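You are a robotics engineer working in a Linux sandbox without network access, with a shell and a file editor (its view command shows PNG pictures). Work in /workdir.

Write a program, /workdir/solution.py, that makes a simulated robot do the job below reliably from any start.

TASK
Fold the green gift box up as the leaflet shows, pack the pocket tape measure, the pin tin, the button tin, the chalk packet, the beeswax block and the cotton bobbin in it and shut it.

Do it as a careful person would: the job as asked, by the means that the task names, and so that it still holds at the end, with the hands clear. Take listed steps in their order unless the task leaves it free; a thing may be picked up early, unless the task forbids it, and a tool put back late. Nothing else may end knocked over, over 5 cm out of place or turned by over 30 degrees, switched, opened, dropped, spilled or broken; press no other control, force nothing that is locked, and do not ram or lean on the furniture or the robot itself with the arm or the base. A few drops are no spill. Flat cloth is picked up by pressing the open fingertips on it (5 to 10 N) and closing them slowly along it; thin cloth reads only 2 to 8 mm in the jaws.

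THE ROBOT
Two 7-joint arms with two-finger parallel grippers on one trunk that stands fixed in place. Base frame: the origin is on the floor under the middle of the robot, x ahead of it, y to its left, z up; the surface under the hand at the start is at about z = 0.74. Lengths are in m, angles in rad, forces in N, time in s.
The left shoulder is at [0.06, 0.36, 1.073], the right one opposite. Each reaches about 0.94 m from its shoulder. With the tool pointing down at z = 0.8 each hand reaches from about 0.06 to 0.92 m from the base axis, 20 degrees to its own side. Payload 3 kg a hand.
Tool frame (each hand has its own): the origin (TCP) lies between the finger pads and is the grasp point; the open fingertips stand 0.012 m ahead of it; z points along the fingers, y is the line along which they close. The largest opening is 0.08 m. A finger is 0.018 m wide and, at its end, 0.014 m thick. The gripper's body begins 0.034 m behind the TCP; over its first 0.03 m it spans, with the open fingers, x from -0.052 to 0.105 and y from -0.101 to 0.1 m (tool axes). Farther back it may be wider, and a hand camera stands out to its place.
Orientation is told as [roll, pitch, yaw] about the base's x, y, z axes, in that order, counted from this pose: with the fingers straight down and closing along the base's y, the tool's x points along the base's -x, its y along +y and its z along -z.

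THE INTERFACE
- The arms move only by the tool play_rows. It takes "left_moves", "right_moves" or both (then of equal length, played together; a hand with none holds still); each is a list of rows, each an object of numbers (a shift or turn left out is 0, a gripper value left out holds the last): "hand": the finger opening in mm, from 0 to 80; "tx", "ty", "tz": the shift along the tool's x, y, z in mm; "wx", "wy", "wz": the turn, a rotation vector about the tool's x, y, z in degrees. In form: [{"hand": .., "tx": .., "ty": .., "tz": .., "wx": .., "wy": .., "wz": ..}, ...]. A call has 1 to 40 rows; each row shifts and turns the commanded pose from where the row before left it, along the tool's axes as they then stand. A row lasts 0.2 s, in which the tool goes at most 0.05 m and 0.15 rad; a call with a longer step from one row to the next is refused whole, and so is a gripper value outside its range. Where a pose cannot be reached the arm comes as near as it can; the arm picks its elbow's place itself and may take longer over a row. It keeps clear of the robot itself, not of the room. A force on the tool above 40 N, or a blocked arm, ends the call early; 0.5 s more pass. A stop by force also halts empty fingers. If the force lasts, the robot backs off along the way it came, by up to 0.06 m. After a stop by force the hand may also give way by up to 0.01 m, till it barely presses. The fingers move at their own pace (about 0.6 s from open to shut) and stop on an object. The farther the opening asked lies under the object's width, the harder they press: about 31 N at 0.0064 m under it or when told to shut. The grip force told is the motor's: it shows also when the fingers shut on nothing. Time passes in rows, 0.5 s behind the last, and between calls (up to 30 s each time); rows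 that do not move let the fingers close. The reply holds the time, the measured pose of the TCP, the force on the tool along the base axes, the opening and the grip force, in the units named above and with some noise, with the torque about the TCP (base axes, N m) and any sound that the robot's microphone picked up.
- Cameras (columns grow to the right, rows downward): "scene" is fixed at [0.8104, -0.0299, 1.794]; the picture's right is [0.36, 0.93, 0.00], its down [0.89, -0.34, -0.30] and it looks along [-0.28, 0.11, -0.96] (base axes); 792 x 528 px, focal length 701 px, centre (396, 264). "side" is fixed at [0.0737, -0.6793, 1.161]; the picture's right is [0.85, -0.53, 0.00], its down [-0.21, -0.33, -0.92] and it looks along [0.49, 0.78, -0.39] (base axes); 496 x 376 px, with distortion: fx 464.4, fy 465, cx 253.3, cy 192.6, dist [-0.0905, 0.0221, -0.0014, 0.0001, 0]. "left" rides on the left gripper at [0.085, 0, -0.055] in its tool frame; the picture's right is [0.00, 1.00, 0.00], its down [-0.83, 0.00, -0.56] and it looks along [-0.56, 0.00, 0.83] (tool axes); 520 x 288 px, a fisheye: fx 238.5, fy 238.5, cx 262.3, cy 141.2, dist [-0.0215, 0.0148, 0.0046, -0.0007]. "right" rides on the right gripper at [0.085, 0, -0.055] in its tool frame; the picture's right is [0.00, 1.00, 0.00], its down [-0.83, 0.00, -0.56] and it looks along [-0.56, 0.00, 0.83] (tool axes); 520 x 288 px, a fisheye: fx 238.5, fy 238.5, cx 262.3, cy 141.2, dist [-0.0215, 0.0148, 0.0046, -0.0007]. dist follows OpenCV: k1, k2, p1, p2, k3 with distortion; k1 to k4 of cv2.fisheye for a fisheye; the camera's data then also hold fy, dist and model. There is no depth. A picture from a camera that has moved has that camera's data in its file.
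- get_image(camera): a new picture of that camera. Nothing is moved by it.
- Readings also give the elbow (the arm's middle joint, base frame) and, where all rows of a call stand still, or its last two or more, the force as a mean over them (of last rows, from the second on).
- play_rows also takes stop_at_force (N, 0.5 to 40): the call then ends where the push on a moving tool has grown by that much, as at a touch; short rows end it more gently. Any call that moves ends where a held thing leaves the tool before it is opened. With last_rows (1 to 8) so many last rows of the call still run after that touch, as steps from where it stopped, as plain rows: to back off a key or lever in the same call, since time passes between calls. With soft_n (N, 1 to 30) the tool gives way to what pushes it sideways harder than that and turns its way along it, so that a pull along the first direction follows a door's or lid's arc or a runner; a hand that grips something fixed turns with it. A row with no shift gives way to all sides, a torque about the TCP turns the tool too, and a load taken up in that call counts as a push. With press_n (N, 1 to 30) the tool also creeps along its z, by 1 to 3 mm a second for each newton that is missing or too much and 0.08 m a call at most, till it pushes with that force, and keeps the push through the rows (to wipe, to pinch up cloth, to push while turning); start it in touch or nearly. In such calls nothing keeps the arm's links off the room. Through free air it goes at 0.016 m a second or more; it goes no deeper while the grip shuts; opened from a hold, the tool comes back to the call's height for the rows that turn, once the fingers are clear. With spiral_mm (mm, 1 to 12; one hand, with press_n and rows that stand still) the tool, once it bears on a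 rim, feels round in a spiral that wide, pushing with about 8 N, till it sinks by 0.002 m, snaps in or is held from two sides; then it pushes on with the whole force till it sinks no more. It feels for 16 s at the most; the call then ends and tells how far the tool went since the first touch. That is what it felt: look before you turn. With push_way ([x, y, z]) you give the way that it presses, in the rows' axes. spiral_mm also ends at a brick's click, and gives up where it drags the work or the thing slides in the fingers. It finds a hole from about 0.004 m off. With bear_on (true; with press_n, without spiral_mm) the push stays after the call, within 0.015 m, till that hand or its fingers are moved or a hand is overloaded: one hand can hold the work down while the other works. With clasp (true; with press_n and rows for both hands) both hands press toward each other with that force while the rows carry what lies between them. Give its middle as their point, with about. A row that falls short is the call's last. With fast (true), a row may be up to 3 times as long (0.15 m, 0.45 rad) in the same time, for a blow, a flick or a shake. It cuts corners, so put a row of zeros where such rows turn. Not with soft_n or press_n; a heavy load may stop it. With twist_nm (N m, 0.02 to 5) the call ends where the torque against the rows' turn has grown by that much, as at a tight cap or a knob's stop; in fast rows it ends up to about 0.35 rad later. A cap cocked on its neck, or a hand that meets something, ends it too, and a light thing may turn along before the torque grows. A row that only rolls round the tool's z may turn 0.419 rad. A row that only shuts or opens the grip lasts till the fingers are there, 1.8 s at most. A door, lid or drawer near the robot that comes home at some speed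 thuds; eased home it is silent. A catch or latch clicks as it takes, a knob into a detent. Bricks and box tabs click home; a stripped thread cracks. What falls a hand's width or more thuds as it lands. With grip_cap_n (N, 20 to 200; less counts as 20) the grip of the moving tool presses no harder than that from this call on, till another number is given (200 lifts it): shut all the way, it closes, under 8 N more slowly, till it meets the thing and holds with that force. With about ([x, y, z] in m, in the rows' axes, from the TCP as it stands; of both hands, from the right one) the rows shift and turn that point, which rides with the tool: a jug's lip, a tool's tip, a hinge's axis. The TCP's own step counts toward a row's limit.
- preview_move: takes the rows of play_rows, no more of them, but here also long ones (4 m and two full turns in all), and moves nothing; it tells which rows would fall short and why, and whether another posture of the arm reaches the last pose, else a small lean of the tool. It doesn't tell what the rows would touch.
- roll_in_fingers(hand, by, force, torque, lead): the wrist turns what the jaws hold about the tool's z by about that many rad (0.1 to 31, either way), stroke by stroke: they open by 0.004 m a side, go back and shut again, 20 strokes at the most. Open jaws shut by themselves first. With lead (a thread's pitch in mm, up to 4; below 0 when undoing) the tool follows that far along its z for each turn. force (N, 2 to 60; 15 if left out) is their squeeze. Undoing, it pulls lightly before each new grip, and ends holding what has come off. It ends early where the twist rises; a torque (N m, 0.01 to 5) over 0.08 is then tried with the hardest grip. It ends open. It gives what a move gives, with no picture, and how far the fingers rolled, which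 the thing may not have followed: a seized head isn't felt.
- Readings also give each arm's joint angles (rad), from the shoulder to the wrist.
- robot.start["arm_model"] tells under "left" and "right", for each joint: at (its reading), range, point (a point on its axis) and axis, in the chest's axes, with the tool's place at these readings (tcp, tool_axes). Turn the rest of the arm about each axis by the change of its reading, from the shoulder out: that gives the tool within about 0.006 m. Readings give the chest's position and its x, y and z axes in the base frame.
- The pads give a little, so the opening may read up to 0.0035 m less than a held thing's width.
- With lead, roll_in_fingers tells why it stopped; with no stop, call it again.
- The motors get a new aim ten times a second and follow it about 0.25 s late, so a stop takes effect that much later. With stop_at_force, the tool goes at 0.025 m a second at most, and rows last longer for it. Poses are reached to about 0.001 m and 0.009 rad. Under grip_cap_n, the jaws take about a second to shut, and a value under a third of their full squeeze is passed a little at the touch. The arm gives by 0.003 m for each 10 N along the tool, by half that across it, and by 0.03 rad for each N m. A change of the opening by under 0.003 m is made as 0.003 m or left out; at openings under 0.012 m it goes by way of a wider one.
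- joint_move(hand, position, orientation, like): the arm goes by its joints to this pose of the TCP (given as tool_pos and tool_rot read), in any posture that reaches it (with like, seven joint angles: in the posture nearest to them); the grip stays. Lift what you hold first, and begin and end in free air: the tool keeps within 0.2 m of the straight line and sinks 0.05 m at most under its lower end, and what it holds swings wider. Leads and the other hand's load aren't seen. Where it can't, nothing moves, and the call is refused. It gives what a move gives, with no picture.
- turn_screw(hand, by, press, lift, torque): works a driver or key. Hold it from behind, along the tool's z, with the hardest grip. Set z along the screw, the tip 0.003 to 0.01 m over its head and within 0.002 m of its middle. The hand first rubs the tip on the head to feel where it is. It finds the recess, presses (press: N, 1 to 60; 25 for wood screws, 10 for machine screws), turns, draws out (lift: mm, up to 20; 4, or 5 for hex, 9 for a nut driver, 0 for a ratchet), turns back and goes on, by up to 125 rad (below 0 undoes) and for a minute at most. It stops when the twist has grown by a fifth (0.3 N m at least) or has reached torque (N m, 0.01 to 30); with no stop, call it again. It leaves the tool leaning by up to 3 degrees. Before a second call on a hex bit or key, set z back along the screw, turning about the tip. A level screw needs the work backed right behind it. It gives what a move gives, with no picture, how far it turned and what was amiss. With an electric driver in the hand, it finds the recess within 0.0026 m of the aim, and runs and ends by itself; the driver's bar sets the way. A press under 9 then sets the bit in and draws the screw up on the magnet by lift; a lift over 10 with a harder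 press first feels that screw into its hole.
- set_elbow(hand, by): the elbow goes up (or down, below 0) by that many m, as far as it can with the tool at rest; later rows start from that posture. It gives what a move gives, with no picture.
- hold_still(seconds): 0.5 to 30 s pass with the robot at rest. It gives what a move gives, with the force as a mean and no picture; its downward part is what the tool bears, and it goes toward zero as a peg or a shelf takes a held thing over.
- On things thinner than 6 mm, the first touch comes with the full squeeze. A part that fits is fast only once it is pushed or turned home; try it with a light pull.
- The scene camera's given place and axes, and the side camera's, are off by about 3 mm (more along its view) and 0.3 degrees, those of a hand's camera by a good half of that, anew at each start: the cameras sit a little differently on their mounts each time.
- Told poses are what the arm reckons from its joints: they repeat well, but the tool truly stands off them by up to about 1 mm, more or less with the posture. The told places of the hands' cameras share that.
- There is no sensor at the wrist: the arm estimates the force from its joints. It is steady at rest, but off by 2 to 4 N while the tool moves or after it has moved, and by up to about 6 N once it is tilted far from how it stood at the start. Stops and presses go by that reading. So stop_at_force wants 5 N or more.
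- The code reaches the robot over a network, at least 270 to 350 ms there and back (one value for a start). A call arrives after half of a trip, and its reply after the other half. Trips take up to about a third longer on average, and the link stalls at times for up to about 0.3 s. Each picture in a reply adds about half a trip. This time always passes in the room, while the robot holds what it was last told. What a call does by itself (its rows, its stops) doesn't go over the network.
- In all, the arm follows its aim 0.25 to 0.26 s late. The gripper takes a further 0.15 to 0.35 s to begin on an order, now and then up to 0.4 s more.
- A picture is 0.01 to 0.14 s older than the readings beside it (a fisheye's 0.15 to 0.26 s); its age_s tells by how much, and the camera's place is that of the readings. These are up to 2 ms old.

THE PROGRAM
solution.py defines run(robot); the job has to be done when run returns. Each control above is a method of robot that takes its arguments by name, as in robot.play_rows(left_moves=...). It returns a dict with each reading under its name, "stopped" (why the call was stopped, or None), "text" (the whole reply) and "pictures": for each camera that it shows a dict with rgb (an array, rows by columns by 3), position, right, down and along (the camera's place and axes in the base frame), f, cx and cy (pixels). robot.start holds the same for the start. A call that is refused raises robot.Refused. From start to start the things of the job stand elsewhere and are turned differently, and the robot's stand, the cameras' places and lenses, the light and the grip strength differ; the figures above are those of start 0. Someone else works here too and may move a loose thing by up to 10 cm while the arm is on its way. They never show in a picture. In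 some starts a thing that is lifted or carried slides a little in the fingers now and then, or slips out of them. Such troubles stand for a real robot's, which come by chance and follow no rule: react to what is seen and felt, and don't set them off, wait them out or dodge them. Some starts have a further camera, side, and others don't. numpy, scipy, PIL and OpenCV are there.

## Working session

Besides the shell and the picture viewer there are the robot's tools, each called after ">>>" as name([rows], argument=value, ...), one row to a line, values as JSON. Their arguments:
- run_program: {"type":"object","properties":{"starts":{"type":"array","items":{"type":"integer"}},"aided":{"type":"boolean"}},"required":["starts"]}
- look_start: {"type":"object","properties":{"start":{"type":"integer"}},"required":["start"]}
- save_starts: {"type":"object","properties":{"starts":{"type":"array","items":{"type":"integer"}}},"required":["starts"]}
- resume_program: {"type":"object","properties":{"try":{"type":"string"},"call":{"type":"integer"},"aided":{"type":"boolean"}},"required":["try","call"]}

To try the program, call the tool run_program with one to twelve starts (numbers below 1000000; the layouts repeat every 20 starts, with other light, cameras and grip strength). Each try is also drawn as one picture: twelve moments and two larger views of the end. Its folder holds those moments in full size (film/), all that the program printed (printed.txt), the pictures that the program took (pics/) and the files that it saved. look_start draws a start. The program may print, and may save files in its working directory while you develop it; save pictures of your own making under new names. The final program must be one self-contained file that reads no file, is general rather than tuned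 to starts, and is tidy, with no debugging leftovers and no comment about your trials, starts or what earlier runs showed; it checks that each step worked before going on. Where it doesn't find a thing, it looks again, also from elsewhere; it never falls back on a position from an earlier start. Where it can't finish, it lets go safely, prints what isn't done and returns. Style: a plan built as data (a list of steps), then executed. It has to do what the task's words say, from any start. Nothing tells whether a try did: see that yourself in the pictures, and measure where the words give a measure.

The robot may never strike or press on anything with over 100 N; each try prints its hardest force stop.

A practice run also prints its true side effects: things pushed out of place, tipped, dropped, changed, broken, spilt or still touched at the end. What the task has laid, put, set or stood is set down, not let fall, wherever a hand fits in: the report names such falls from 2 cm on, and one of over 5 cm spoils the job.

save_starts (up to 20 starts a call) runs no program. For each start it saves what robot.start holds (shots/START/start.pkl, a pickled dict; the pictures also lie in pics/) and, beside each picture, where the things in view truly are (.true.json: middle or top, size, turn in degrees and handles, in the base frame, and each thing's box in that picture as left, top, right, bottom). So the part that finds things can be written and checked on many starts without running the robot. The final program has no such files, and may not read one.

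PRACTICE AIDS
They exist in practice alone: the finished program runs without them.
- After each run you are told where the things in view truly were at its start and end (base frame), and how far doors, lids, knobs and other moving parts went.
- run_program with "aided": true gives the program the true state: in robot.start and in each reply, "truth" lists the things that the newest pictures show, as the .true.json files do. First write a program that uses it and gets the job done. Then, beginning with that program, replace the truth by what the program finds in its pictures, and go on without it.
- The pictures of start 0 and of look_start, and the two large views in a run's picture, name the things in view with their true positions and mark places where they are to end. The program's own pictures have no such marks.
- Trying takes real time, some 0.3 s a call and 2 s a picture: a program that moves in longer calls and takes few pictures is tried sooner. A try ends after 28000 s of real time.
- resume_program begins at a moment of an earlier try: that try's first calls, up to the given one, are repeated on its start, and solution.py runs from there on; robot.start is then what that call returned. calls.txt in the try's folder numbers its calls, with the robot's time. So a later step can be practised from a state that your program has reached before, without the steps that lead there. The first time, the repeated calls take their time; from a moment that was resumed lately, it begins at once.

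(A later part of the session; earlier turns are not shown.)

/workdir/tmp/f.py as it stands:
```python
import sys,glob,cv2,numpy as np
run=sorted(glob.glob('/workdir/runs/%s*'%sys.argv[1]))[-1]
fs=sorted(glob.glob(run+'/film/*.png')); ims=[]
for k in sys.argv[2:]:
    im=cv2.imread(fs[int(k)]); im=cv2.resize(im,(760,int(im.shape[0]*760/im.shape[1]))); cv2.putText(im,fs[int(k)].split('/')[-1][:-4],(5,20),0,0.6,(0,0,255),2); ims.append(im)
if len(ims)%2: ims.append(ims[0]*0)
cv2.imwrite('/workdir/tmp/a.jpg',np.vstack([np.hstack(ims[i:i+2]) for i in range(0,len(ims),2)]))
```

```bash
cd /workdir; cat dev/lib0.py; cat dev/f2.py
```

```text
import numpy as np, cv2, pickle
from scipy.spatial.transform import Rotation as Rot
R0=np.diag([-1.,1.,-1.])
def rpy2R(r): return Rot.from_euler('xyz',r).as_matrix()@R0
def R2rpy(R): return Rot.from_matrix(R@R0).as_euler('xyz')
def ori(roll=0,pitch=0,yaw=0): return rpy2R(np.radians([roll,pitch,yaw]))
class Bot:
    def __init__(s,robot):
        s.r=robot; s.last=robot.start; s.cmd={}
        for h in('left','right'): s.sync(h)
    def meas(s,h): return np.array(s.last[h+'_tool_pos']),rpy2R(s.last[h+'_tool_rot'])
    def sync(s,h): s.cmd[h]=s.meas(h)
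    def row(s,a,b):
        t=a[1].T@(b[0]-a[0])*1000; w=np.degrees(Rot.from_matrix(a[1].T@b[1]).as_rotvec())
        return dict(zip(('tx','ty','tz','wx','wy','wz'),map(float,[*t,*w])))
    def line(s,a,b,v=0.04,w=0.13,n=None):
        rv=Rot.from_matrix(a[1].T@b[1]).as_rotvec()
        n=n or max(1,int(np.ceil(max(np.linalg.norm(b[0]-a[0])/v,np.linalg.norm(rv)/w))))
        return [(a[0]+(b[0]-a[0])*k/n,a[1]@Rot.from_rotvec(rv*k/n).as_matrix()) for k in range(1,n+1)]
    def play(s,paths,grip={},**kw):
        n=max(len(p) for p in paths.values())
        for i in range(0,n,40):
            args={}
            for h,p in paths.items():
                p=(list(p)+[p[-1]]*(n-len(p)))[i:i+40]; rows=[]
                for q in p:
                    r=s.row(s.cmd[h],q); s.cmd[h]=q[:2]
                    if len(q)>2: r['hand']=float(q[2])
                    rows.append(r)
                if h in grip and i==0: rows[0]['hand']=grip[h]
                args[h+'_moves']=rows
            s.last=s.r.play_rows(**args,**kw)
            if s.last['stopped']:
                for h in ('left','right'): s.sync(h)
                break
        return s.last
    def go(s,h,p,R=None,grip=None,v=0.04,w=0.13,**kw):
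        R=s.cmd[h][1] if R is None else R
        return s.play({h:s.line(s.cmd[h],(np.array(p,float),R),v,w)},{} if grip is None else {h:grip},**kw)
    def pic(s,c):
        r=s.r.get_image(camera=c); s.picr=r; return r['pictures'][c]
def Rz(a): return Rot.from_euler('z',a,degrees=True).as_matrix()
class Box:
    def __init__(s,c,yaw): s.c=np.array([c[0],c[1],0.74]); s.R=Rz(yaw)
    def P(s,x,y,z): return s.c+s.R@np.array([x,y,z])/1000
    def O(s,*a): return s.R@ori(*a)
    def inv(s,p): return s.R.T@(np.array(p)-s.c)*1000
    def tip(s,x,y,z,R,off=(0,0,12)):
        R=s.R@R
        return (s.P(x,y,z)-R@np.array(off)/1000,R)
SH={'left side':'LS','right side':'RS','left front ear':'LFE','right front ear':'RFE','left back ear':'LBE','right back ear':'RBE','front wall':'FW','wall top':'WT','inner wall':'IW','back wall':'BW','lid':'LID','left lid wing':'LW','right lid wing':'RW','lid flap':'FL'}
def tr(r):
    o=[]
    for t in r.get('truth') or []:
        n=t['name']
        if n=='green gift box': o.insert(0,f"box{np.round(np.array(t['centre'])*1000).astype(int).tolist()}y{t['yaw']:.0f}t{t['tilt']}")
        elif 'now' in t and abs(t['now'])>2.5: o.append(f"{SH[n[15:]]}={t['now']:.0f}")
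    return ' '.join(o)
def show(b,B,tag,hs=('left','right')):
    r=b.last
    print(tag,*[f"{h[0].upper()}{np.round(B.inv(r[h+'_tool_pos']),1).tolist()}F{np.round(B.R.T@r[h+'_force']).astype(int).tolist()}w{r[h+'_grip_width']*1000:.0f}".replace(' ','') for h in hs],tr(r),(r['stopped'] or '')[:70],*[l for l in r['text'].split('\n') if 'sound' in l or 'click' in l or 'short' in l])
def T(r,n):
    for t in r['truth']:
        if t['name']==('green gift box '+n).strip(): return t
def ang(r,n):
    t=T(r,n); return t['now'] if t else np.nan
def Ry(a): return Rot.from_euler('y',a,degrees=True).as_matrix()
def Rx(a): return Rot.from_euler('x',a,degrees=True).as_matrix()
def Ry(a): return Rot.from_euler('y',a,degrees=True).as_matrix()
def Rx(a): return Rot.from_euler('x',a,degrees=True).as_matrix()
def O(psi,ax=0,ay=0): return Rx(ax)@Ry(ay)@ori(0,0,psi)
def box(b):
    t=T(b.last,''); return Box(t['centre'],t['yaw'])
def edge(a,r=50):
    a=np.radians(a); return r*np.cos(a)+1.5*np.sin(a),1.5+r*np.sin(a)-1.5*np.cos(a)
def path(b,h,poses,v=0.04,w=0.13,**kw):
    o=[]; cur=b.cmd[h]
    for p in poses:
        l=b.line(cur,p,v,w)
        if len(p)>2: l[0]=(*l[0],p[2])
        o+=l; cur=p
    r=b.play({h:o},**kw)
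    if r['stopped'] or 'short' in r['text']:
        print('!!',[l[:170] for l in r['text'].split('\n') if 'short' in l or 'stopped' in l]); b.sync(h)
    return r
def jaws(b,h,w): return b.play({h:[b.cmd[h]]*2},{h:w})
def up(b,h,dz=0.08,v=0.04): return path(b,h,[(b.cmd[h][0]+[0,0,dz],b.cmd[h][1])],v)
def press(b,h,pose,N):
    """pose(z) -> pose; returns z"""
    path(b,h,[pose(7)]); f0=b.last[h+'_force'][2]; z=3-N/3.5
    path(b,h,[pose(z)],v=0.0015)
    z-=(N-(b.last[h+'_force'][2]-f0))/2.6
    path(b,h,[pose(z)],v=0.0015); return z
def clamp(b,B,h,Y,N=24,X=0):
    s=1 if h=='left' else -1; R=O(-90*s,-18*s)
    pose=lambda z:B.tip(X,Y,z,R,(9,0,12))
    path(b,h,[(*pose(120),80)]); press(b,h,pose,N)
def jq(b,h): return np.round(b.last[h+'_joint angles'],1).tolist()
def see(b,cam='scene'):
    b.pic(cam); b.last={**b.last,'truth':b.picr['truth']}
def prelift(b,B,h,psi,hinge,out,L,nm,d=15,r0=-1,N=25,top=33):
    """hinge: point (X,Y) on the crease, out: unit vector toward the flap's edge, L flap length"""
    out=np.array(out,float); R0=O(psi); sg=np.sign(R0[:2,1]@out); ax=np.array([out[1],-out[0],0])
    def pose(d,z,w,ro):
        return B.tip(*(np.array(hinge)-out*d),z,Rot.from_rotvec(ax*np.radians(ro)).as_matrix()@R0,(0,-sg*(w/2+14),12))
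    def log(t=''):
        r=b.last; f=B.R.T@r[h+'_force']; c=T(r,'')
        return f"[{t} a{ang(r,nm):.1f} w{r[h+'_grip_width']*1000:.1f} g{r[h+'_grasp_force']:.0f} F{f[:2]@out:.0f},{f[2]:.0f} b{B.inv(c['centre'])[:2]@out:.0f}]"
    c=w=L+d-14+5
    path(b,h,[(*pose(d,90,w,r0),w),pose(d,7,w,r0)]); f0=b.last[h+'_force'][2]
    path(b,h,[pose(d,-0.5,w,r0)],v=0.0015); o=[log('light')]
    c-=7; jaws(b,h,c); o.append(log())
    z=-0.5-(N-(b.last[h+'_force'][2]-f0))/2.4
    path(b,h,[pose(d,z,w,r0)],v=0.002); o.append(log('press'))
    while b.last[h+'_grasp_force']<7 and c>w-20:
        c-=3; jaws(b,h,c); o.append(log())
    w1=b.last[h+'_grip_width']*1000; d-=(w-w1)/2; w=w1; cur=r0
    for ro in (5,17,top):
        path(b,h,[pose(d,z-min(r,12)/8,w,r) for r in np.linspace(cur,ro,9)[1:]]); o.append(log(ro)); cur=ro
    path(b,h,[pose(d,z,w,r) for r in (28,23,18,13)]); o.append(log('back'))
    jaws(b,h,c+8); path(b,h,[pose(d,12,w,13)],v=0.005); o.append(log('rel')); print(nm,*o)
    up(b,h,0.07)

def park(b):
    b.play({'left':b.line(b.cmd['left'],(np.array([0.42,0.50,1.0]),O(-90))),'right':b.line(b.cmd['right'],(np.array([0.42,-0.42,1.0]),O(90)))}); see(b)
    print([SH.get(t['name'][15:],'') for t in b.last['truth']])
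def need(b,*names,cams=('right','left','scene','side')):
    for c in cams:
        if all(T(b.last,n) for n in names): return
        see(b,c)
    print('missing',[n for n in names if not T(b.last,n)])
def clampf(b,B,h,X,Y,w=40,N=25,lean=18):
    s=1 if h=='left' else -1; R=O(-90*s,-lean*s)
    pose=lambda z:B.tip(X,Y,z,R,(9,0,12))
    path(b,h,[(*pose(120),w)]); press(b,h,pose,N)
def rv(axis,deg): return Rot.from_rotvec(np.array(axis,float)*np.radians(deg)).as_matrix()
UP=np.array([0,0,1.])
def hand_R(cam):
    cam=np.array(cam,float); return np.column_stack([cam,np.cross(-UP,cam),-UP])
def flap(b,h,nm,hinge,out,L,a0,top,lean=18,pre=6.5,logs=(16,35,60,90,120),B=None,cam=None,ldir=None,detour=0.06,hold=0):
    B=B or box(b); out=np.array([*out,0.]); ey=np.array([0,1. if h=='left' else -1,0])
    cam=ey if cam is None else np.array([*cam,0.]); ldir=cam if ldir is None else np.array([*ldir,0.])
    R0=hand_R(cam); sg=np.sign(R0[:,1]@out); off=np.array([0,-sg*14,12])
    H=np.array([*hinge,0.])
    pose=lambda x,z,ln:B.tip(*(H+out*x+UP*z),rv(np.cross(UP,ldir),ln)@R0,off)
    l0=lean if a0 else 0
    p=pose(L+8,75,lean); p0=b.cmd[h]; d=B.R@ey*detour
    path(b,h,[(p0[0]+d,p0[1],0),(p[0]+d,p[1]),p,pose(L+5,8 if a0 else 5,l0)]); need(b,'',nm,cams=(h,'scene')); f0=B.R.T@b.last[h+'_force']
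    def st():
        p,Q=b.meas(h); return B.inv(p+Q@off/1000),B.R.T@b.last[h+'_force']-f0
    def log(t=''):
        p,f=st(); c=T(b.last,'')
        return f"[{t} a{ang(b.last,nm):.0f} z{p[2]:.0f} F{f@out:.0f},{f[2]:.0f} b{B.inv(c['centre'])@out:.0f},{c['centre'][2]*1000-741:.0f},{c['yaw']:.0f}]"
    o=[]
    if a0==0:
        path(b,h,[pose(L+3,-0.7,0),pose(L-pre,-0.7,0),pose(L-pre,0.7,0)],v=0.0015)
        o=[log()]
    def at(a,away=0):
        if a>90:
            x,z=edge(a,L-8); return pose(x,z+9*np.sin(np.radians(lean)),lean)
        x,z=edge(a,L)
        if a0: return pose(x+away,z-7,lean)
        return pose(x-np.interp(a,[0,12,35,60],[pre,pre+1.5,pre+1.5,2])+away,z+np.interp(a,[40,80],[0.7,-6]),np.interp(a,[1,9],[0,lean]))
    cur=a0
    if a0: path(b,h,[at(a0,6)],v=0.01)
    for t in (*[l for l in logs if a0<l<top-5],top):
        path(b,h,[at(a) for a in np.linspace(cur,t,int((t-cur)/(1.5 if t<17 else 3 if t<63 else 6))+2)[1:]]); cur=t; o.append(log(t))
        if b.last['stopped'] or ang(b.last,nm)<t*0.3: print(nm,*o); raise SystemExit
    if hold: b.last=b.r.hold_still(seconds=hold)
    k=0.6*top-20; p=at(k,14); o.append(tr(b.last)[24:])
    path(b,h,[at(a,0 if a0 else 9*(1-(a-k)/(cur-k))) for a in np.arange(cur,k,-12)]+[p,(p[0]+[0,0,0.06],p[1])]); print(nm,*o,'REST',tr(b.last))
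def ear(b,h,sx,sy,top=150,s=72,r=40,B=None):
    B=B or box(b); ey=np.array([0,sy,0.]); R=rv(np.cross(UP,ey),12)@hand_R(ey); z=25
    nm=('left','right')[sx>0]+(' front',' back')[sy>0]+' ear'
    def at(a,r=r): return B.tip(sx*(91.5+35/np.tan(np.radians(s))-r*np.sin(np.radians(a))),sy*(78.4+r*np.cos(np.radians(a))),z,R)
    p=at(-42); path(b,h,[(p[0]+[0,0,0.06],p[1],0),p]); need(b,'',nm,cams=(h,'scene')); o=[]; cur=-42
    for t in (30,75,top-25):
        path(b,h,[at(a) for a in np.linspace(cur,t,int((t-cur)/10)+2)[1:]]); cur=t; o.append(f"[{t} {tr(b.last)[24:]} F{np.round(b.last[h+'_force']).tolist()}]")
    p=at(35); path(b,h,[at(a) for a in np.arange(cur,40,-15)]+[p,(p[0]+[0,0,0.06],p[1])]); print(nm,*o,'REST',tr(b.last))
def unclamp(b,h): up(b,h,0.012,0.004); up(b,h,0.08)
def ear(b,h,sx,sy,top=150,s=74,B=None,logs=(15,40,90,120)):
    B=B or box(b); nm=('left','right')[sx>0]+(' front',' back')[sy>0]+' ear'
    S=np.radians(s); u=np.array([sx*np.cos(S),0,np.sin(S)]); n=np.array([-sx*np.sin(S),0,np.cos(S)]); e=np.array([0,sy,0.])
    def at(a,away=0):
        r=np.interp(a,[50,110],[50,42]); A=np.radians(a); ln=np.interp(a,[40,130],[22,-4])
        d=e*np.cos(A)+n*np.sin(A); m=e*np.sin(A)-n*np.cos(A)
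        R=Ry(sx*ln)@O(0); l=R.T@m; off=np.array([9*np.tanh(-l[0]*4),14*np.tanh(-l[1]*4),12])
        p=np.array([sx*91.5,sy*78.4,1.5])+u*np.interp(a,[30,90],[22,14])+d*r+m*(1.5+away)
        return B.tip(*p,R,off)
    p=at(0,22); path(b,h,[(p[0]+[0,0,0.06],p[1],0),p]); need(b,'',nm,cams=(h,'scene')); o=[]; cur=0
    for t in (*logs,top):
        path(b,h,[at(a) for a in np.linspace(cur,t,int((t-cur)/8)+2)]); cur=t; o.append(f"[{t} {tr(b.last)[22:]} F{np.round(b.last[h+'_force']).tolist()}]")
    b.last=b.r.hold_still(seconds=4)
    p=at(75,14); path(b,h,[at(a) for a in np.arange(cur,80,-15)]+[p,(p[0]+[0,0,0.06],p[1])]); print(nm,*o,'REST',tr(b.last))

def A3(b): return ' '.join(f"{k}{ang(b.last,n):.0f}" for k,n in (('F','front wall'),('T','wall top'),('I','inner wall'),('e','right front ear'),('e','left front ear'),('s','right side'),('s','left side')) if T(b.last,n))
def snd(b): return [l[:120] for l in b.last['text'].split('\n') if 'sound' in l or 'click' in l or 'heard' in l]
def front(b,B,h='right',L=105.4,pre=4.5):
    def pose(y,z,ln=0,w=0): return (*B.tip(0,y,z,Ry(ln)@O(0),(0,14+w/2,12)),w)
    path(b,h,[pose(-195,90),pose(-192,5)]); need(b,'','front wall','wall top','inner wall',cams=('right','side','scene')); f0=B.R.T@b.last[h+'_force']
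    def log(t):
        f=B.R.T@b.last[h+'_force']-f0; print(t,A3(b),f"F{f[1]:.0f},{f[2]:.0f} w{b.last[h+'_grip_width']*1000:.1f} g{b.last[h+'_grasp_force']:.0f}",np.round(B.inv(T(b.last,'')['centre'])).tolist(),*snd(b))
    path(b,h,[pose(-190,-0.7),pose(-187+pre,-0.7),pose(-187+pre,0.7)],v=0.0015)
    def at(a):
        x,z=edge(a,L); return pose(-81.6-x+np.interp(a,[0,10,40,60],[pre,pre+2,pre+2,2]),z+np.interp(a,[35,80],[0.7,-11]),np.interp(a,[0.5,4.5,55,80],[0,18,18,0]))
    cur=0
    for t in (6,40,80):
        path(b,h,[at(a) for a in np.linspace(cur,t,int((t-cur)/(0.7 if t<7 else 2.5))+2)[1:]]); cur=t
    W=46
    path(b,h,[pose(-98,94,0,W)],v=0.01)
    for y,z in ((-72,94),(-55,87),(-41,76),(-33,64),(-36,57)):
        path(b,h,[pose(y,z,0,W)],v=0.005); log((y,z))
    for y,z,w in ((-38,46,40),(-42,37,33),(-49,30,25),(-53,30,20),(-56,33,16),(-58,35,12),(-59.5,35,8)):
        path(b,h,[pose(y,z,0,w)],v=0.002); log((y,z,w))
        if b.last['stopped']: return
    b.last=b.r.hold_still(seconds=3); log('hold')
    jaws(b,h,40); log('open'); up(b,h,0.1); log('up')
def hold(b,B,h,X,Y,w,N=25,lean=18,z0=0):
    s=1 if h=='left' else -1; R=O(-90*s,-lean*s)
    pose=lambda z:B.tip(X,Y,z+z0,R,(9 if lean>3 else 0,0,12))
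    p=pose(120-z0); c=b.cmd[h]
    path(b,h,[(np.r_[c[0][:2],max(c[0][2],p[0][2])],c[1],w),p]); press(b,h,pose,N)
def away(b,h,B,Y=None):
    s=1 if h=='left' else -1; c=b.cmd[h]; p=B.P(0,Y or (420 if s>0 else -200),160)
    path(b,h,[(np.r_[c[0][:2],max(c[0][2],p[2])],c[1]),(p,c[1])])

def press(b,h,pose,N):
    path(b,h,[pose(4.5)]); R=b.cmd[h][1]; t=b.last['time']
    b.last=b.r.play_rows(**{h+'_moves':[{'tz':0.0}]*8},press_n=N,bear_on=True,push_way=(R.T@[0,0,-1.]).tolist()); b.sync(h)
    print('press',h,np.round(b.last[h+'_force']).tolist(),np.round((b.cmd[h][0]-pose(0)[0])*1000,1).tolist(),round(b.last['time']-t,1),b.last['stopped'] or '')
def unclamp(b,h):
    b.sync(h); p=b.cmd[h][0]; up(b,h,0.012,0.004); print('unclamp',np.round((b.meas(h)[0]-p)*1000,1).tolist(),np.round(b.last[h+'_force']).tolist()); b.sync(h); up(b,h,0.08)
def unclamp(b,h):
    b.sync(h); up(b,h,0.02,0.006); b.sync(h); up(b,h,0.07)
def A4(b): return ' '.join(f"{k}{ang(b.last,n):.0f}" for k,n in (('B','back wall'),('L','lid'),('f','lid flap'),('w','right lid wing'),('w','left lid wing'),('e','right back ear'),('e','left back ear'),('s','right side'),('s','left side')) if T(b.last,n))
def log4(b,B,t):
    c=T(b.last,''); print(t,A4(b),*[np.round(B.R.T@b.last[h+'_force']).astype(int).tolist() for h in('left','right')],np.round(B.inv(c['centre'])).tolist() if c else '',*snd(b))
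def backwall(b,B,h='left',L=204.3,pre=3.5):
    def pose(y,z,ln=0): return (*B.tip(0,y,z,Ry(ln)@O(0),(0,-14,12)),0)
    path(b,h,[pose(305,70),pose(305,6)]); need(b,'','back wall','lid','lid flap',cams=('scene','left','side'))
    path(b,h,[pose(290,1),pose(286-pre,1)],v=0.003); log4(b,B,0)
    def at(a):
        x,z=edge(a,L); return pose(81.7+x-np.interp(a,[0,8,40,60],[pre,pre+2,pre+2,2]),z+np.interp(a,[30,80],[1,-18]))
    cur=0
    for t in (5,20,45,70,92):
        path(b,h,[at(a) for a in np.linspace(cur,t,int((t-cur)/(0.7 if t<7 else 2.5))+2)[1:]]); cur=t; log4(b,B,t)
    b.last=b.r.hold_still(seconds=5)
    path(b,h,[at(a) for a in np.arange(90,30,-5)]); p=b.cmd[h]
    path(b,h,[(p[0]+B.R@[0,0.04,0],p[1])],v=0.01); log4(b,B,'rest'); up(b,h,0.12)
def A4(b):
    o=' '.join(f"{k}{ang(b.last,n):.0f}" for k,n in (('L','lid'),('f','lid flap'),('w','right lid wing'),('w','left lid wing'),('e','right back ear'),('e','left back ear'),('s','right side'),('s','left side')) if T(b.last,n))
    t=T(b.last,'lid')
    if t: p=box(b).inv(t['pivot']); o=f"B{np.degrees(np.arctan2(p[2]-1.5,p[1]-81.7)):.0f} "+o
    return o
def lp(B,y,z,yaw=0,ln=0,x=0):
    R=Rx(-ln)@O(yaw); l=R.T@[0,-1,0]
    return (*B.tip(x,y,z,R,(9*np.tanh(l[0]*3),14*np.tanh(l[1]*3),12)),0)
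def backwall(b,B,h='left'):
    path(b,h,[lp(B,305,70),lp(B,305,6)]); need(b,'','lid','lid flap',cams=('scene','left','side'))
    path(b,h,[lp(B,290,1),lp(B,282.5,1)],v=0.003); log4(b,B,0)
    path(b,h,[lp(B,281,8),lp(B,279.5,20)],v=0.0025); log4(b,B,0)
    for q in ((275,42),(262,77),(240,108),(207,134),(170,148),(130,154),(112,157,-45,10),(100,155,-90,25),(78,122,-90,25),(58,92,-90,25)):
        path(b,h,[lp(B,*q)],v=0.008); log4(b,B,q)
    b.last=b.r.hold_still(seconds=5); b.pic('side')
    for q in ((70,130,-90,25),(100,160,-90,25),(160,160,-90,25),(230,140,-90,25)):
        path(b,h,[lp(B,*q)],v=0.012); log4(b,B,q)
def fk(t1,t2,d,o=1.5):
    a,c=np.radians([t1,t1+t2]); return 81.7+50*np.cos(a)+d*np.cos(c)+o*np.sin(c),1.5+50*np.sin(a)+d*np.sin(c)-o*np.cos(c)
def backwall(b,B,h='left'):
    path(b,h,[lp(B,305,70),lp(B,305,6)]); need(b,'','lid','lid flap',cams=('scene','left','side'))
    path(b,h,[lp(B,290,1),lp(B,282.5,1)],v=0.003); log4(b,B,0)
    def at(a):
        r=np.interp(a,[0,6,30,85],[200.8,199,197.5,193]); return lp(B,81.7+r*np.cos(np.radians(a)),1+r*np.sin(np.radians(a)))
    cur=0
    for t in (5,15,30,50,70,90):
        path(b,h,[at(a) for a in np.linspace(cur,t,int((t-cur)/(0.7 if t<7 else 2.5))+2)[1:]]); cur=t; log4(b,B,t)
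    b.last=b.r.hold_still(seconds=5)
    path(b,h,[at(a) for a in np.arange(85,55,-5)]+[lp(B,260,140)]); log4(b,B,'rest')
def lq(B,y,z,ln,s=0,x=0):
    """left hand, camera +Y, leaning ln toward +Y; the point s up the finger's -Y face is at (y,z)"""
    return (*B.tip(x,y,z,Rx(-ln)@O(-90),(-9,0,12-s)),0)
def log5(b,B,t):
    if not T(b.last,'lid'): need(b,'lid','',cams=('scene','side','right'))
    log4(b,B,t)
ITEMS=[('pocket tape measure',50,18,(-53,-31),90,-18),('pin tin',38,17,(-59,35),90,-18),('button tin',45,18,(55,-33),90,18),('chalk packet',40,16,(58,36),90,18),('beeswax block',30,18,(-1,40),90,0),('cotton bobbin',36,19,(2,-22),0,0)]
def TI(b,n):
    for c in (None,'scene','right','side'):
        if c: see(b,c)
        for t in b.last['truth']:
            if t['name']==n: return t
def pack(b,n,w,H,goal,psi,nudge):
    h='right'; t=TI(b,n); c=np.array(t['centre']); a=(t['yaw']+45)%180-45 if t['size'][0]!=t['size'][1] else psi
    R=O(a); zt=H-11+12
    P=lambda z:np.array([c[0],c[1],0.74+z/1000])
    path(b,h,[(P(130),R,min(80,w+24)),(P(zt+25),R)]); path(b,h,[(P(zt),R)],v=0.01)
    b.play({h:[(*b.cmd[h],0)]*7},grip_cap_n=20); g=b.last[h+'_grip_width']*1000; f0=b.last[h+'_force'][2]
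    path(b,h,[(P(130),R)],v=0.025); need(b,''); B=box(b); R=B.R@O(psi); x=goal[0]-nudge; y=goal[1]
    path(b,h,[(B.P(x,y,130),R),(B.P(x,y,zt+20),R)],v=0.03); path(b,h,[(B.P(x,y,zt+3.5),R)],v=0.005); f=b.last[h+'_force']
    jaws(b,h,g+7); path(b,h,[(B.P(x,y,zt+22),R)],v=0.01)
    if nudge:
        s=np.sign(nudge); d=s*(w/2+14)
        path(b,h,[(B.P(x-d-5*s,y,zt+22),R,0)],v=0.008); path(b,h,[(B.P(x-d-5*s,y,23),R),(B.P(goal[0]-d,y,23),R),(B.P(goal[0]-d-4*s,y,23),R)],v=0.006)
    up(b,h,0.11); t=TI(b,n); need(b,''); print(n,round(g,1),np.round(f).tolist(),np.round(box(b).inv(t['centre'])).tolist(),t['yaw'],t['tilt'],np.round(B.inv(T(b.last,'')['centre'])).tolist())
def raise_back(b,B):
    h='left'
    fl=lambda a:lq(B,284.5+edge(a,41.5)[0],edge(a,41.5)[1],0,12)
    path(b,h,[lq(B,340,90,0),lq(B,335,8,0)]); path(b,h,[fl(a) for a in range(25,91,5)],v=0.01); log5(b,B,'flap')
    path(b,h,[lq(B,287,0.8,0)],v=0.004); path(b,h,[lq(B,283,0.8,0)],v=0.001); b.last=b.r.hold_still(seconds=3); log5(b,B,0)
    def at(a,s=1.5):
        r=np.interp(a,[0,6,32],[200.8,199.5,199]); return lq(B,81.7+r*np.cos(np.radians(a)),2+r*np.sin(np.radians(a)),np.interp(a,[2,15,32],[0,28,55]),s)
    path(b,h,[at(a) for a in (*np.arange(0.7,5,0.7),*range(6,33,2))]); log5(b,B,32)
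    if ang(b.last,"lid")<0.5: raise SystemExit
    path(b,h,[at(32,28)],v=0.004)
    path(b,h,[lq(B,*fk(t1,t2,d),ln) for t1,t2,d,ln in ((45,13,126,50),(61,12,127,40),(78,12,128,30),(91,16,130,25))],v=0.008); log5(b,B,'up')
    b.last=b.r.hold_still(seconds=5)
    path(b,h,[lq(B,*fk(t1,t2,d),ln) for t1,t2,d,ln in ((75,12,132,30),(60,10,134,40),(40,5,135,50))],v=0.012); log5(b,B,'rel')
    path(b,h,[lq(B,280,100,50),lq(B,350,200,20)])
def rq(B,y,z,ln): return (*B.tip(0,y,z,O(90,ln),(-9,0,12)),0)
def flp(t2,tf,r,o=1.5):
    y,z=fk(90,t2,152.8,0); a=np.radians(90+t2+tf); return y+r*np.cos(a)+o*np.sin(a),z+r*np.sin(a)-o*np.cos(a)
def l0(B,y,z,ln,w=0,inner=0):
    """left hand, psi 0, leaning ln toward +Y; the -Y finger's outer (or inner) tip edge is at (y,z)"""
    return (*B.tip(0,y,z,Rx(-ln)@O(0),(0,-w/2-14*(1-inner),12)),w)
```

```bash
cd /workdir; for f in e23 e27 e28 e29 e30 e37 e40; do echo "#### $f"; cat dev/$f.py; done; echo; cat dev/geo.py; cat dev/kin.py | head -60; cat tmp/t1.py; cat tmp/v.py; ls dev runs | tr '\n' ' '
```

```text
#### e23
def run(robot):
    b=Bot(robot); B=box(b)
    path(b,'right',[(B.P(-100,-150,200),O(90))])
    clampf(b,B,'left',0,50,w=80,N=28)
    flap(b,'right','right side',(91.5,-55),(1,0),50,0,62)
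    flap(b,'right','left side',(-91.5,-55),(-1,0),50,0,62)
    unclamp(b,'left'); clamp(b,box(b),'left',152,N=26)
    flap(b,'right','left side',(-91.5,0),(-1,0),50,22,148)
    flap(b,'right','right side',(91.5,0),(1,0),50,22,145)
    ear(b,'right',1,-1,top=150); ear(b,'right',-1,-1)
    path(b,'right',[(box(b).P(0,-250,200),O(0))]); b.pic('side')
#### e27
def run(robot):
    b=Bot(robot); see(b,'right'); B=box(b)
    front(b,box(b))
    see(b,'right'); show(b,B,'end')
#### e28
def run(robot):
    b=Bot(robot); see(b,'right'); B=box(b); h='right'
    def pose(y,z,w): return (*B.tip(0,y,z,O(0),(0,14+w/2,12)),w)
    def log(t):
        f=B.R.T@b.last[h+'_force']; print(t,A3(b),f"F{f[1]:.0f},{f[2]:.0f} w{b.last[h+'_grip_width']*1000:.1f} g{b.last[h+'_grasp_force']:.0f}",np.round(B.inv(T(b.last,'')['centre'])).tolist(),*snd(b))
    for y,z,w in ((-47,22,27),(-46,14,28),(-48,12,26),(-52,13,21),(-56,14,16),(-60,15,8),(-64,15,0),(-64,18,0),(-64,21,0),(-64,24,0)):
        path(b,h,[pose(y,z,w)],v=0.002); log((y,z,w))
        if (y,z)==(-64,15): b.pic('left'); b.pic('right')
        if b.last['stopped']: return
    b.last=b.r.hold_still(seconds=3); log('hold')
    jaws(b,h,40); log('open'); up(b,h,0.1); log('up')
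#### e29
def run(robot):
    b=Bot(robot); see(b,'right'); B=box(b); h='right'
    def pose(z): return (*B.tip(0,-77,z,O(0)),0)
    def log(t):
        f=B.R.T@b.last[h+'_force']; print(t,A3(b),f"F{f[1]:.0f},{f[2]:.0f}",np.round(B.inv(T(b.last,'')['centre'])).tolist(),*snd(b))
    path(b,h,[pose(65)])
    for z in (55,53,51,49,47,45):
        path(b,h,[pose(z)],v=0.002); log(z)
    print(b.last['text'][-400:],[k for k in b.last if 'left' not in k and 'right' not in k])
    b.last=b.r.hold_still(seconds=4); log('hold')
    up(b,h,0.06); log('up'); b.pic('right'); b.pic('side')
    b.last=b.r.hold_still(seconds=10); log('hold')
#### e30
def run(robot):
    b=Bot(robot); see(b,'right'); B=box(b)
    hold(b,B,'right',0,-79,70,N=18,lean=22,z0=50)
    unclamp(b,'left'); path(b,'left',[(B.P(0,200,150),O(0))])
    ear(b,'left',-1,1,top=140,s=89,logs=(90,)); ear(b,'left',1,1,top=140,s=89,logs=(90,))
    path(b,'left',[(B.P(25,220,150),O(-90))])
    hold(b,box(b),'left',25,272,80,N=27); unclamp(b,'right')
    path(b,'right',[(B.P(-140,60,150),O(90))])
    flap(b,'right','left lid wing',(-87.2,198),(-1,0),41.8,0,135,lean=12,hold=5,detour=0)
    path(b,'right',[(B.P(-60,100,150),O(90))]); unclamp(b,'left'); away(b,'left',B)
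    hold(b,box(b),'right',-20,162,70,N=28,lean=0)
    path(b,'left',[(B.P(140,330,130),O(-90))])
    flap(b,'left','right lid wing',(87.2,250),(1,0),41.8,0,135,hold=5,detour=0)
    path(b,'left',[(B.P(40,350,130),O(-90)),(B.P(40,360,130),O(0))])
    flap(b,'left','lid flap',(35,284.5),(0,1),41.5,0,55,hold=3,detour=0,cam=(-1,0),ldir=(1,0))
    unclamp(b,'right'); hold(b,box(b),'right',0,-79,70,N=18,lean=22,z0=50)
    flap(b,'left','lid flap',(0,284.5),(0,1),41.5,25,140,hold=5,detour=0,cam=(-1,0),ldir=(1,0),lean=0)
    b.pic('side')
#### e37
def run(robot):
    b=Bot(robot); see(b,'scene'); B=box(b); h='left'
    path(b,'left',[(B.P(100,300,130),O(-90))])
    flap(b,'left','right lid wing',(87.2,230),(1,0),41.8,72,160,hold=5,detour=0,lean=0,logs=())
    path(b,'left',[(B.P(100,230,130),O(-90))])
    flap(b,'left','left lid wing',(-87.2,230),(-1,0),41.8,72,160,hold=5,detour=0,lean=0,logs=())
    raise_back(b,box(b)); unclamp(b,'right')
    for it in ITEMS: pack(b,*it)
    see(b,'scene'); B=box(b)
    hold(b,B,'right',0,-79,70,N=15,lean=22,z0=50)
    path(b,h,[lq(B,290,110,45),lq(B,*fk(30,6,120),55)])
    path(b,h,[lq(B,*fk(t1,t2,d),ln) for t1,t2,d,ln in ((50,8,120,50),(70,10,120,35),(90,14,120,30),(91,34,120,30))],v=0.008); log5(b,B,'broken')
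    b.sync('right'); c=b.cmd['right']; path(b,'right',[(c[0]+B.R@[0,-0.003,0.008],c[1]),(c[0]+B.R@[0,-0.15,0.02],c[1])],v=0.015); b.sync('right'); log5(b,B,'Roff')
    path(b,h,[lq(B,*fk(90,t2,120),30) for t2 in range(38,69,5)],v=0.005); log5(b,B,68)
#### e40
def run(robot):
    b=Bot(robot); see(b,'scene'); B=box(b); h='left'
    hold(b,B,'right',0,-79,70,N=15,lean=22,z0=50)
    path(b,h,[l0(B,320,170,20),l0(B,290,120,45),l0(B,*fk(30,6,128),52)])
    path(b,h,[l0(B,*fk(t1,t2,d),ln) for t1,t2,d,ln in ((50,8,128,50),(70,10,128,40),(90,14,128,30),(91,34,128,20))],v=0.008); log5(b,B,'broken')
    b.sync('right'); c=b.cmd['right']; path(b,'right',[(c[0]+B.R@[0,-0.003,0.008],c[1]),(c[0]+B.R@[0,-0.15,0.02],c[1])],v=0.015); b.sync('right'); log5(b,B,'Roff')
    path(b,h,[l0(B,*fk(90,t2,128),20) for t2 in range(38,69,5)],v=0.005); log5(b,B,68)
    path(b,h,[l0(B,*fk(90,69,128),15)]+[l0(B,*fk(90,69,128-w*0.62),15,w) for w in range(4,81,4)]); log5(b,B,'open')
    def cap(t2,dy=0):
        be=np.radians(90-t2); ro=np.degrees(be+np.arcsin((1.5-(2.6+dy)*np.sin(be)+12.8*np.cos(be))/80))
        return (*B.tip(0,84.3+dy,38.7,Rx(-ro)@O(0),(0,40,12)),80)
    path(b,h,[l0(B,*fk(90,69,64),21,80,1),cap(69,7),cap(69)],v=0.004,w=0.03); log5(b,B,'back')
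    path(b,'right',[rq(B,-150,130,35),rq(B,*flp(69,52,32,14),35)]); b.pic('left')
    for tf,r in ((52,32),(65,31),(80,29.5),(95,28),(108,26)):
        path(b,'right',[rq(B,*flp(69,tf,r),35)],v=0.003); log5(b,B,(tf,r))
    for t2,r in ((72,24),(76,20.5)):
        b.play({'right':b.line(b.cmd['right'],rq(B,*flp(t2,108,r),35),n=5),'left':b.line(b.cmd['left'],cap(t2),n=5)}); log5(b,B,(t2,r))
    b.pic('side')
    path(b,'right',[rq(B,-90,72,35)],v=0.005); log5(b,B,'Rback'); path(b,'right',[rq(B,-200,130,35)])
    for t2 in (80,85,90,92):
        path(b,h,[cap(t2)],v=0.004); log5(b,B,t2)
        if b.last['left_force'][2]>12: break
    b.last=b.r.hold_still(seconds=6); log5(b,B,'held')
    c=b.cmd[h]; path(b,h,[(c[0]+B.R@[0,0.01,0.02],c[1])],v=0.005); log5(b,B,'up'); up(b,h,0.12); b.last=b.r.hold_still(seconds=20); log5(b,B,'end'); b.pic('side')

"""offline geometry: panels of the blank, sample points of the hand (mm)"""
import numpy as np
from scipy.spatial.transform import Rotation as Rot
def mirror(P): return [(-x,y) for x,y in P]
SIDE=[(91.5,-78.4),(141.5,-78.4),(141.5,78.4),(91.5,78.4)]
FE=[(94.5,-78.4),(94.5,-138),(130,-138),(140,-120),(140,-78.4)]
BE=[(94.5,78.4),(94.5,135),(130,135),(140,117),(140,78.4)]
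WING=[(87.2,137),(110,146),(124,165),(129,187),(129,262),(113,278),(87.2,278)]
PAN={ # name: parent, hinge point, axis, outline
 'floor':(None,(0,0),(1,0),[(-91.5,-81.6),(91.5,-81.6),(91.5,81.6),(-91.5,81.6)]),
 'RS':('floor',(91.5,0),(0,-1),SIDE),'LS':('floor',(-91.5,0),(0,1),mirror(SIDE)),
 'RFE':('RS',(0,-78.4),(-1,0),FE),'LFE':('LS',(0,-78.4),(-1,0),mirror(FE)),
 'RBE':('RS',(0,78.4),(1,0),BE),'LBE':('LS',(0,78.4),(1,0),mirror(BE)),
 'FW':('floor',(0,-81.6),(-1,0),[(-92,-81.6),(92,-81.6),(92,-131.5),(-92,-131.5)]),
 'WT':('FW',(0,-131.5),(-1,0),[(-88,-131.5),(88,-131.5),(88,-138.2),(-88,-138.2)]),
 'IW':('WT',(0,-138.2),(-1,0),[(-88,-138.2),(88,-138.2),(86,-187),(-86,-187)]),
 'BW':('floor',(0,81.7),(1,0),[(-92,81.7),(92,81.7),(92,131.7),(-92,131.7)]),
 'LID':('BW',(0,131.7),(1,0),[(-87.2,131.7),(87.2,131.7),(87.2,284.5),(-87.2,284.5)]),
 'RW':('LID',(87.2,0),(0,-1),WING),'LW':('LID',(-87.2,0),(0,1),mirror(WING)),
 'FL':('LID',(0,284.5),(1,0),[(-81,284.5),(81,284.5),(81,308),(71,326),(-71,326),(-81,308)])}
def frames(A):
    F={}
    for n,(par,p,ax,_) in PAN.items():
        R=Rot.from_rotvec(np.radians(A.get(n,0))*np.array([*ax,0.])).as_matrix(); p=np.array([*p,1.5]); t=p-R@p
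        F[n]=(R,t) if par is None else (F[par][0]@R,F[par][0]@t+F[par][1])
    return F
def polydist(P,X):
    P=np.array(P,float); Q=np.roll(P,-1,0); V=Q-P; D=X[:,None]-P
    u=np.clip((D*V).sum(-1)/(V*V).sum(-1),0,1); d=np.linalg.norm(D-u[...,None]*V,axis=-1).min(1)
    cr=V[:,0]*D[...,1]-V[:,1]*D[...,0]; ins=(cr>=0).all(1)|(cr<=0).all(1)
    return np.where(ins,0,d)
def frus(z0,z1,a,b,step=5):
    o=[]
    for t in np.linspace(0,1,int(abs(z1-z0)/step)+2):
        x0,x1,y0,y1=np.array(a)*(1-t)+np.array(b)*t
        xs=np.linspace(x0,x1,int(abs(x1-x0)/step)+2); ys=np.linspace(y0,y1,int(abs(y1-y0)/step)+2)
        X,Y=np.meshgrid(xs,ys); m=np.ones(X.shape,bool)
        if 0<t<1: m[1:-1,1:-1]=False
        o.append(np.c_[X[m],Y[m],np.full(m.sum(),z0+(z1-z0)*t)])
    return np.vstack(o)
BODY={'body':frus(-34,-100,(-20,20,-100,100),(-32,32,-101,101)),'black':frus(-44,-85,(-52,-25,-20,20),(-52,-25,-20,20)),
      'cam':np.vstack([frus(-46,-78,(72,105,-20,20),(72,105,-20,20)),np.linspace((30,0,-92),(85,0,-68),15)]),'wrist':frus(-100,-250,(-45,45,-45,45),(-45,45,-45,45),10)}
def hand(w):
    o=dict(BODY)
    for s,n in((1,'f+'),(-1,'f-')):
        o[n]=np.vstack([frus(12,-10,(-9,9,s*w/2,s*(w/2+14)),(-9,9,s*w/2,s*(w/2+14)),3),frus(-10,-34,(-9,9,s*w/2,s*(w/2+14)),(-10.5,10.5,s*w/2,s*(w/2+26)),3)])
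    return o
def clear(A,p,R,w,lim=8):
    """p (mm), R in the box frame -> near pairs"""
    F=frames(A); o=[]
    for k,X in hand(w).items():
        X=X@R.T+p
        if X[:,2].min()<lim: o.append((k,'table',round(X[:,2].min(),1)))
        for n,(Rp,t) in F.items():
            L=(X-t)@Rp; m=abs(L[:,2]-1.5)<lim+2
            if m.any():
                d=np.hypot(polydist(PAN[n][3],L[m,:2]),L[m,2]-1.5).min()-1.5
                if d<lim: o.append((k,n,round(d,1)))
    return [(a,b,float(c)) for a,b,c in o]
def handgap(p1,R1,w1,p2,R2,w2):
    from scipy.spatial import cKDTree
    H2={k:cKDTree(X@R2.T+p2) for k,X in hand(w2).items()}
    return min((round(float(t.query(X[::2]@R1.T+p1)[0].min())),k,l) for k,X in hand(w1).items() for l,t in H2.items())
import numpy as np,pickle
from scipy.spatial.transform import Rotation as Rot
def rod(a,t):
    K=np.array([[0,-a[2],a[1]],[a[2],0,-a[0]],[-a[1],a[0],0]]); return np.eye(3)+np.sin(t)*K+(1-np.cos(t))*K@K
class Arm:
    def __init__(s,start,h):
        m=start['arm_model'][h]; c=np.array(start['chest position'])
        s.at=np.array(m['at']); s.rng=np.array(m['range']); s.pt=np.array(m['point'])+c; s.ax=np.array(m['axis']); s.ax/=np.linalg.norm(s.ax,axis=1)[:,None]
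        s.tcp=np.array(m['tcp'])+c; s.R=np.array(m['tool_axes']).T
    def fk(s,q):
        R=np.eye(3); t=np.zeros(3); P=[];A=[]
        for i in range(7):
            P.append(R@s.pt[i]+t); A.append(R@s.ax[i])
            Ri=rod(s.ax[i],q[i]-s.at[i]); t=t+R@(s.pt[i]-Ri@s.pt[i]); R=R@Ri
        return R@s.tcp+t,R@s.R,np.array(P),np.array(A)
    def ik(s,q,p,R,it=30):
        q=q.copy()
        for _ in range(it):
            p0,R0,P,A=s.fk(q); e=np.r_[p-p0,Rot.from_matrix(R@R0.T).as_rotvec()*0.3]
            if np.linalg.norm(e)<1e-4: break
            J=np.vstack([np.cross(A,p0-P).T,A.T*0.3])
            free=np.ones(7)
            for k in range(3):
                Jf=J*free; dq=Jf.T@np.linalg.solve(Jf@Jf.T+1e-4*np.eye(6),e)
                bad=(q+dq<s.rng[:,0])|(q+dq>s.rng[:,1])
                if not (bad&(free>0)).any(): break
                free[bad]=0
            q=np.clip(q+dq*min(1,0.3/max(1e-9,abs(dq).max())),s.rng[:,0],s.rng[:,1])
        return q,np.linalg.norm(e)
    def follow(s,q,p,R,n=12):
        p0,R0,_,_=s.fk(q); rv=Rot.from_matrix(R0.T@R).as_rotvec()
        for k in range(1,n+1): q,e=s.ik(q,p0+(p-p0)*k/n,R0@Rot.from_rotvec(rv*k/n).as_matrix())
        return q,e
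    def caps(s,q):
        p,R,P,A=s.fk(q); x,y,z=R.T
        return {'upper':(P[0],P[3],.065),'fore':(P[3],P[4],.06),'w6':(P[4]-A[5]*.06,P[4]+A[5]*.06,.05),'w7':(p-z*.25,p-z*.12,.048),
                'hand':(p-z*.07-y*.075,p-z*.07+y*.075,.035),'cam':(p-z*.065,p-z*.065+x*.09,.025),'fing':(p,p-z*.04,.02)}
def segd(a,b,c,d):
    t=np.linspace(0,1,15)[:,None]; X=a+(b-a)*t; v=d-c; u=np.clip((X-c)@v/(v@v+1e-12),0,1)[:,None]
    return np.linalg.norm(X-c-v*u,axis=1).min()
def gap(c1,c2):
    return min((segd(a[0],a[1],b[0],b[1])-a[2]-b[2],k,l) for k,a in c1.items() for l,b in c2.items())
import sys,json,pickle,time
exec(''.join(open(f'src/{f}.py').read() for f in('p1_base','p2_model','p3_view')))
def truth(path,name):
    t=json.load(open(path)); t=t if isinstance(t,list) else t.get('things',t)
    return next((x for x in t if x['name']==name),None)
acc=[];res={}
for s in range(20):
    st=pickle.load(open(f'shots/{s}/start.pkl','rb')); t=truth(f'shots/{s}/pics/000_scene.true.json','green gift box'); o=[]
    for c in ('scene','left'):
        t0=time.time(); v=View(st['pictures'][c]); b=find_blank(v)
        if b is None: o.append('none'); continue
        m=np.zeros(6); b2,sh=fit_box([v],b)
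        o.append(f"{c} {b2.x-t['centre'][0]*1000:.1f},{b2.y-t['centre'][1]*1000:.1f},{wrap(b2.yaw-t['yaw']):.1f} sh{sh:.2f} {time.time()-t0:.1f}s")
        if c=='left' and sh>0.5:
            b2,sh=fit_box([v],b2,mounts=m); o.append(f'{sh:.2f} {np.round(m,1)}')
            g=b2.to_base(level_grid(-160,160,-210,345,3,0.4)); px=v.project(g); acc.append((v.sample(v.green,px),v.shows(px)*np.linalg.norm(g-v.eye,axis=-1)**-4))
    print(s,*o)
A=sum(a*w for a,w in acc)/(sum(w for a,w in acc)+1e-20); im=cv2.cvtColor(np.clip(A*5+20,0,255).astype(np.uint8),cv2.COLOR_GRAY2BGR)
for n,p in PANELS.items(): cv2.polylines(im,[np.int32([((y+210)/0.4*16,(x+160)/0.4*16) for x,y in p.outline])],True,(0,0,255),1,8,4)
cv2.imwrite('tmp/a.png',im); np.save('tmp/avg.npy',A)
import sys,glob,cv2,numpy as np
run=sorted(glob.glob('/workdir/runs/%s*'%sys.argv[1]))[-1]
fs=sorted(glob.glob(run+'/pics/*.png'))
sel=sys.argv[2:]
if len(sel)==1 and sel[0].startswith('-'): fs=fs[int(sel[0]):]
elif sel: fs=[f for f in fs if any(s in f.split('/')[-1] for s in sel)]
ims=[]
for f in fs:
    im=cv2.imread(f); s=760/im.shape[1]; im=cv2.resize(im,None,fx=s,fy=s,interpolation=cv2.INTER_CUBIC); im=(255*(im/255.)**0.75).astype(np.uint8)
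    cv2.putText(im,f.split('/')[-1][:-4],(5,20),0,0.6,(0,0,255),2); ims.append(im)
rows=[]
for i in range(0,len(ims),2):
    p=ims[i:i+2]; H=max(x.shape[0] for x in p); r=np.zeros((H,1520,3),np.uint8)
    for k,x in enumerate(p): r[:x.shape[0],k*760:k*760+760]=x[:,:760]
    rows.append(r)
cv2.imwrite('/workdir/tmp/a.jpg',np.vstack(rows))
dev: cam.py e1.py e10.py e11.py e12.py e13.py e14.py e15.py e16.py e17.py e18.py e19.py e2.py e20.py e21.py e22.py e23.py e24.py e25.py e26.py e27.py e28.py e29.py e3.py e30.py e31.py e32.py e33.py e34.py e35.py e36.py e37.py e38.py e39.py e4.py e40.py e5.py e6.py e7.py e7b.py e8.py e9.py f1.py f2.py geo.py kin.py lib0.py pre.py  runs: 002_start2 003_start2 004_start2 005_start2 006_start2 007_start2 008_start2 009_start2 010_start2 011_start2 012_start2 013_start2 014_start2 015_start2 016_start2 017_start2 018_start2 019_start2 020_start2 021_start11 022_start11 023_start11 024_start11 025_start11 026_start11 027_start11 028_start11 029_start0 029_start11 029_start19 030_start11 030_start19 031_start11 032_start11 033_start11 034_start11 035_start11 036_start11 037_start11 038_start11 039_start11 040_start11 041_start11 042_start11 043_start11 044_start11 045_start11 046_start11 047_start11 048_start11 049_start11 050_start11 051_start11 052_start11 053_start11 054_start11 055_start11 056_start11 057_start11 058_start11 059_start11 060_start11 
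```

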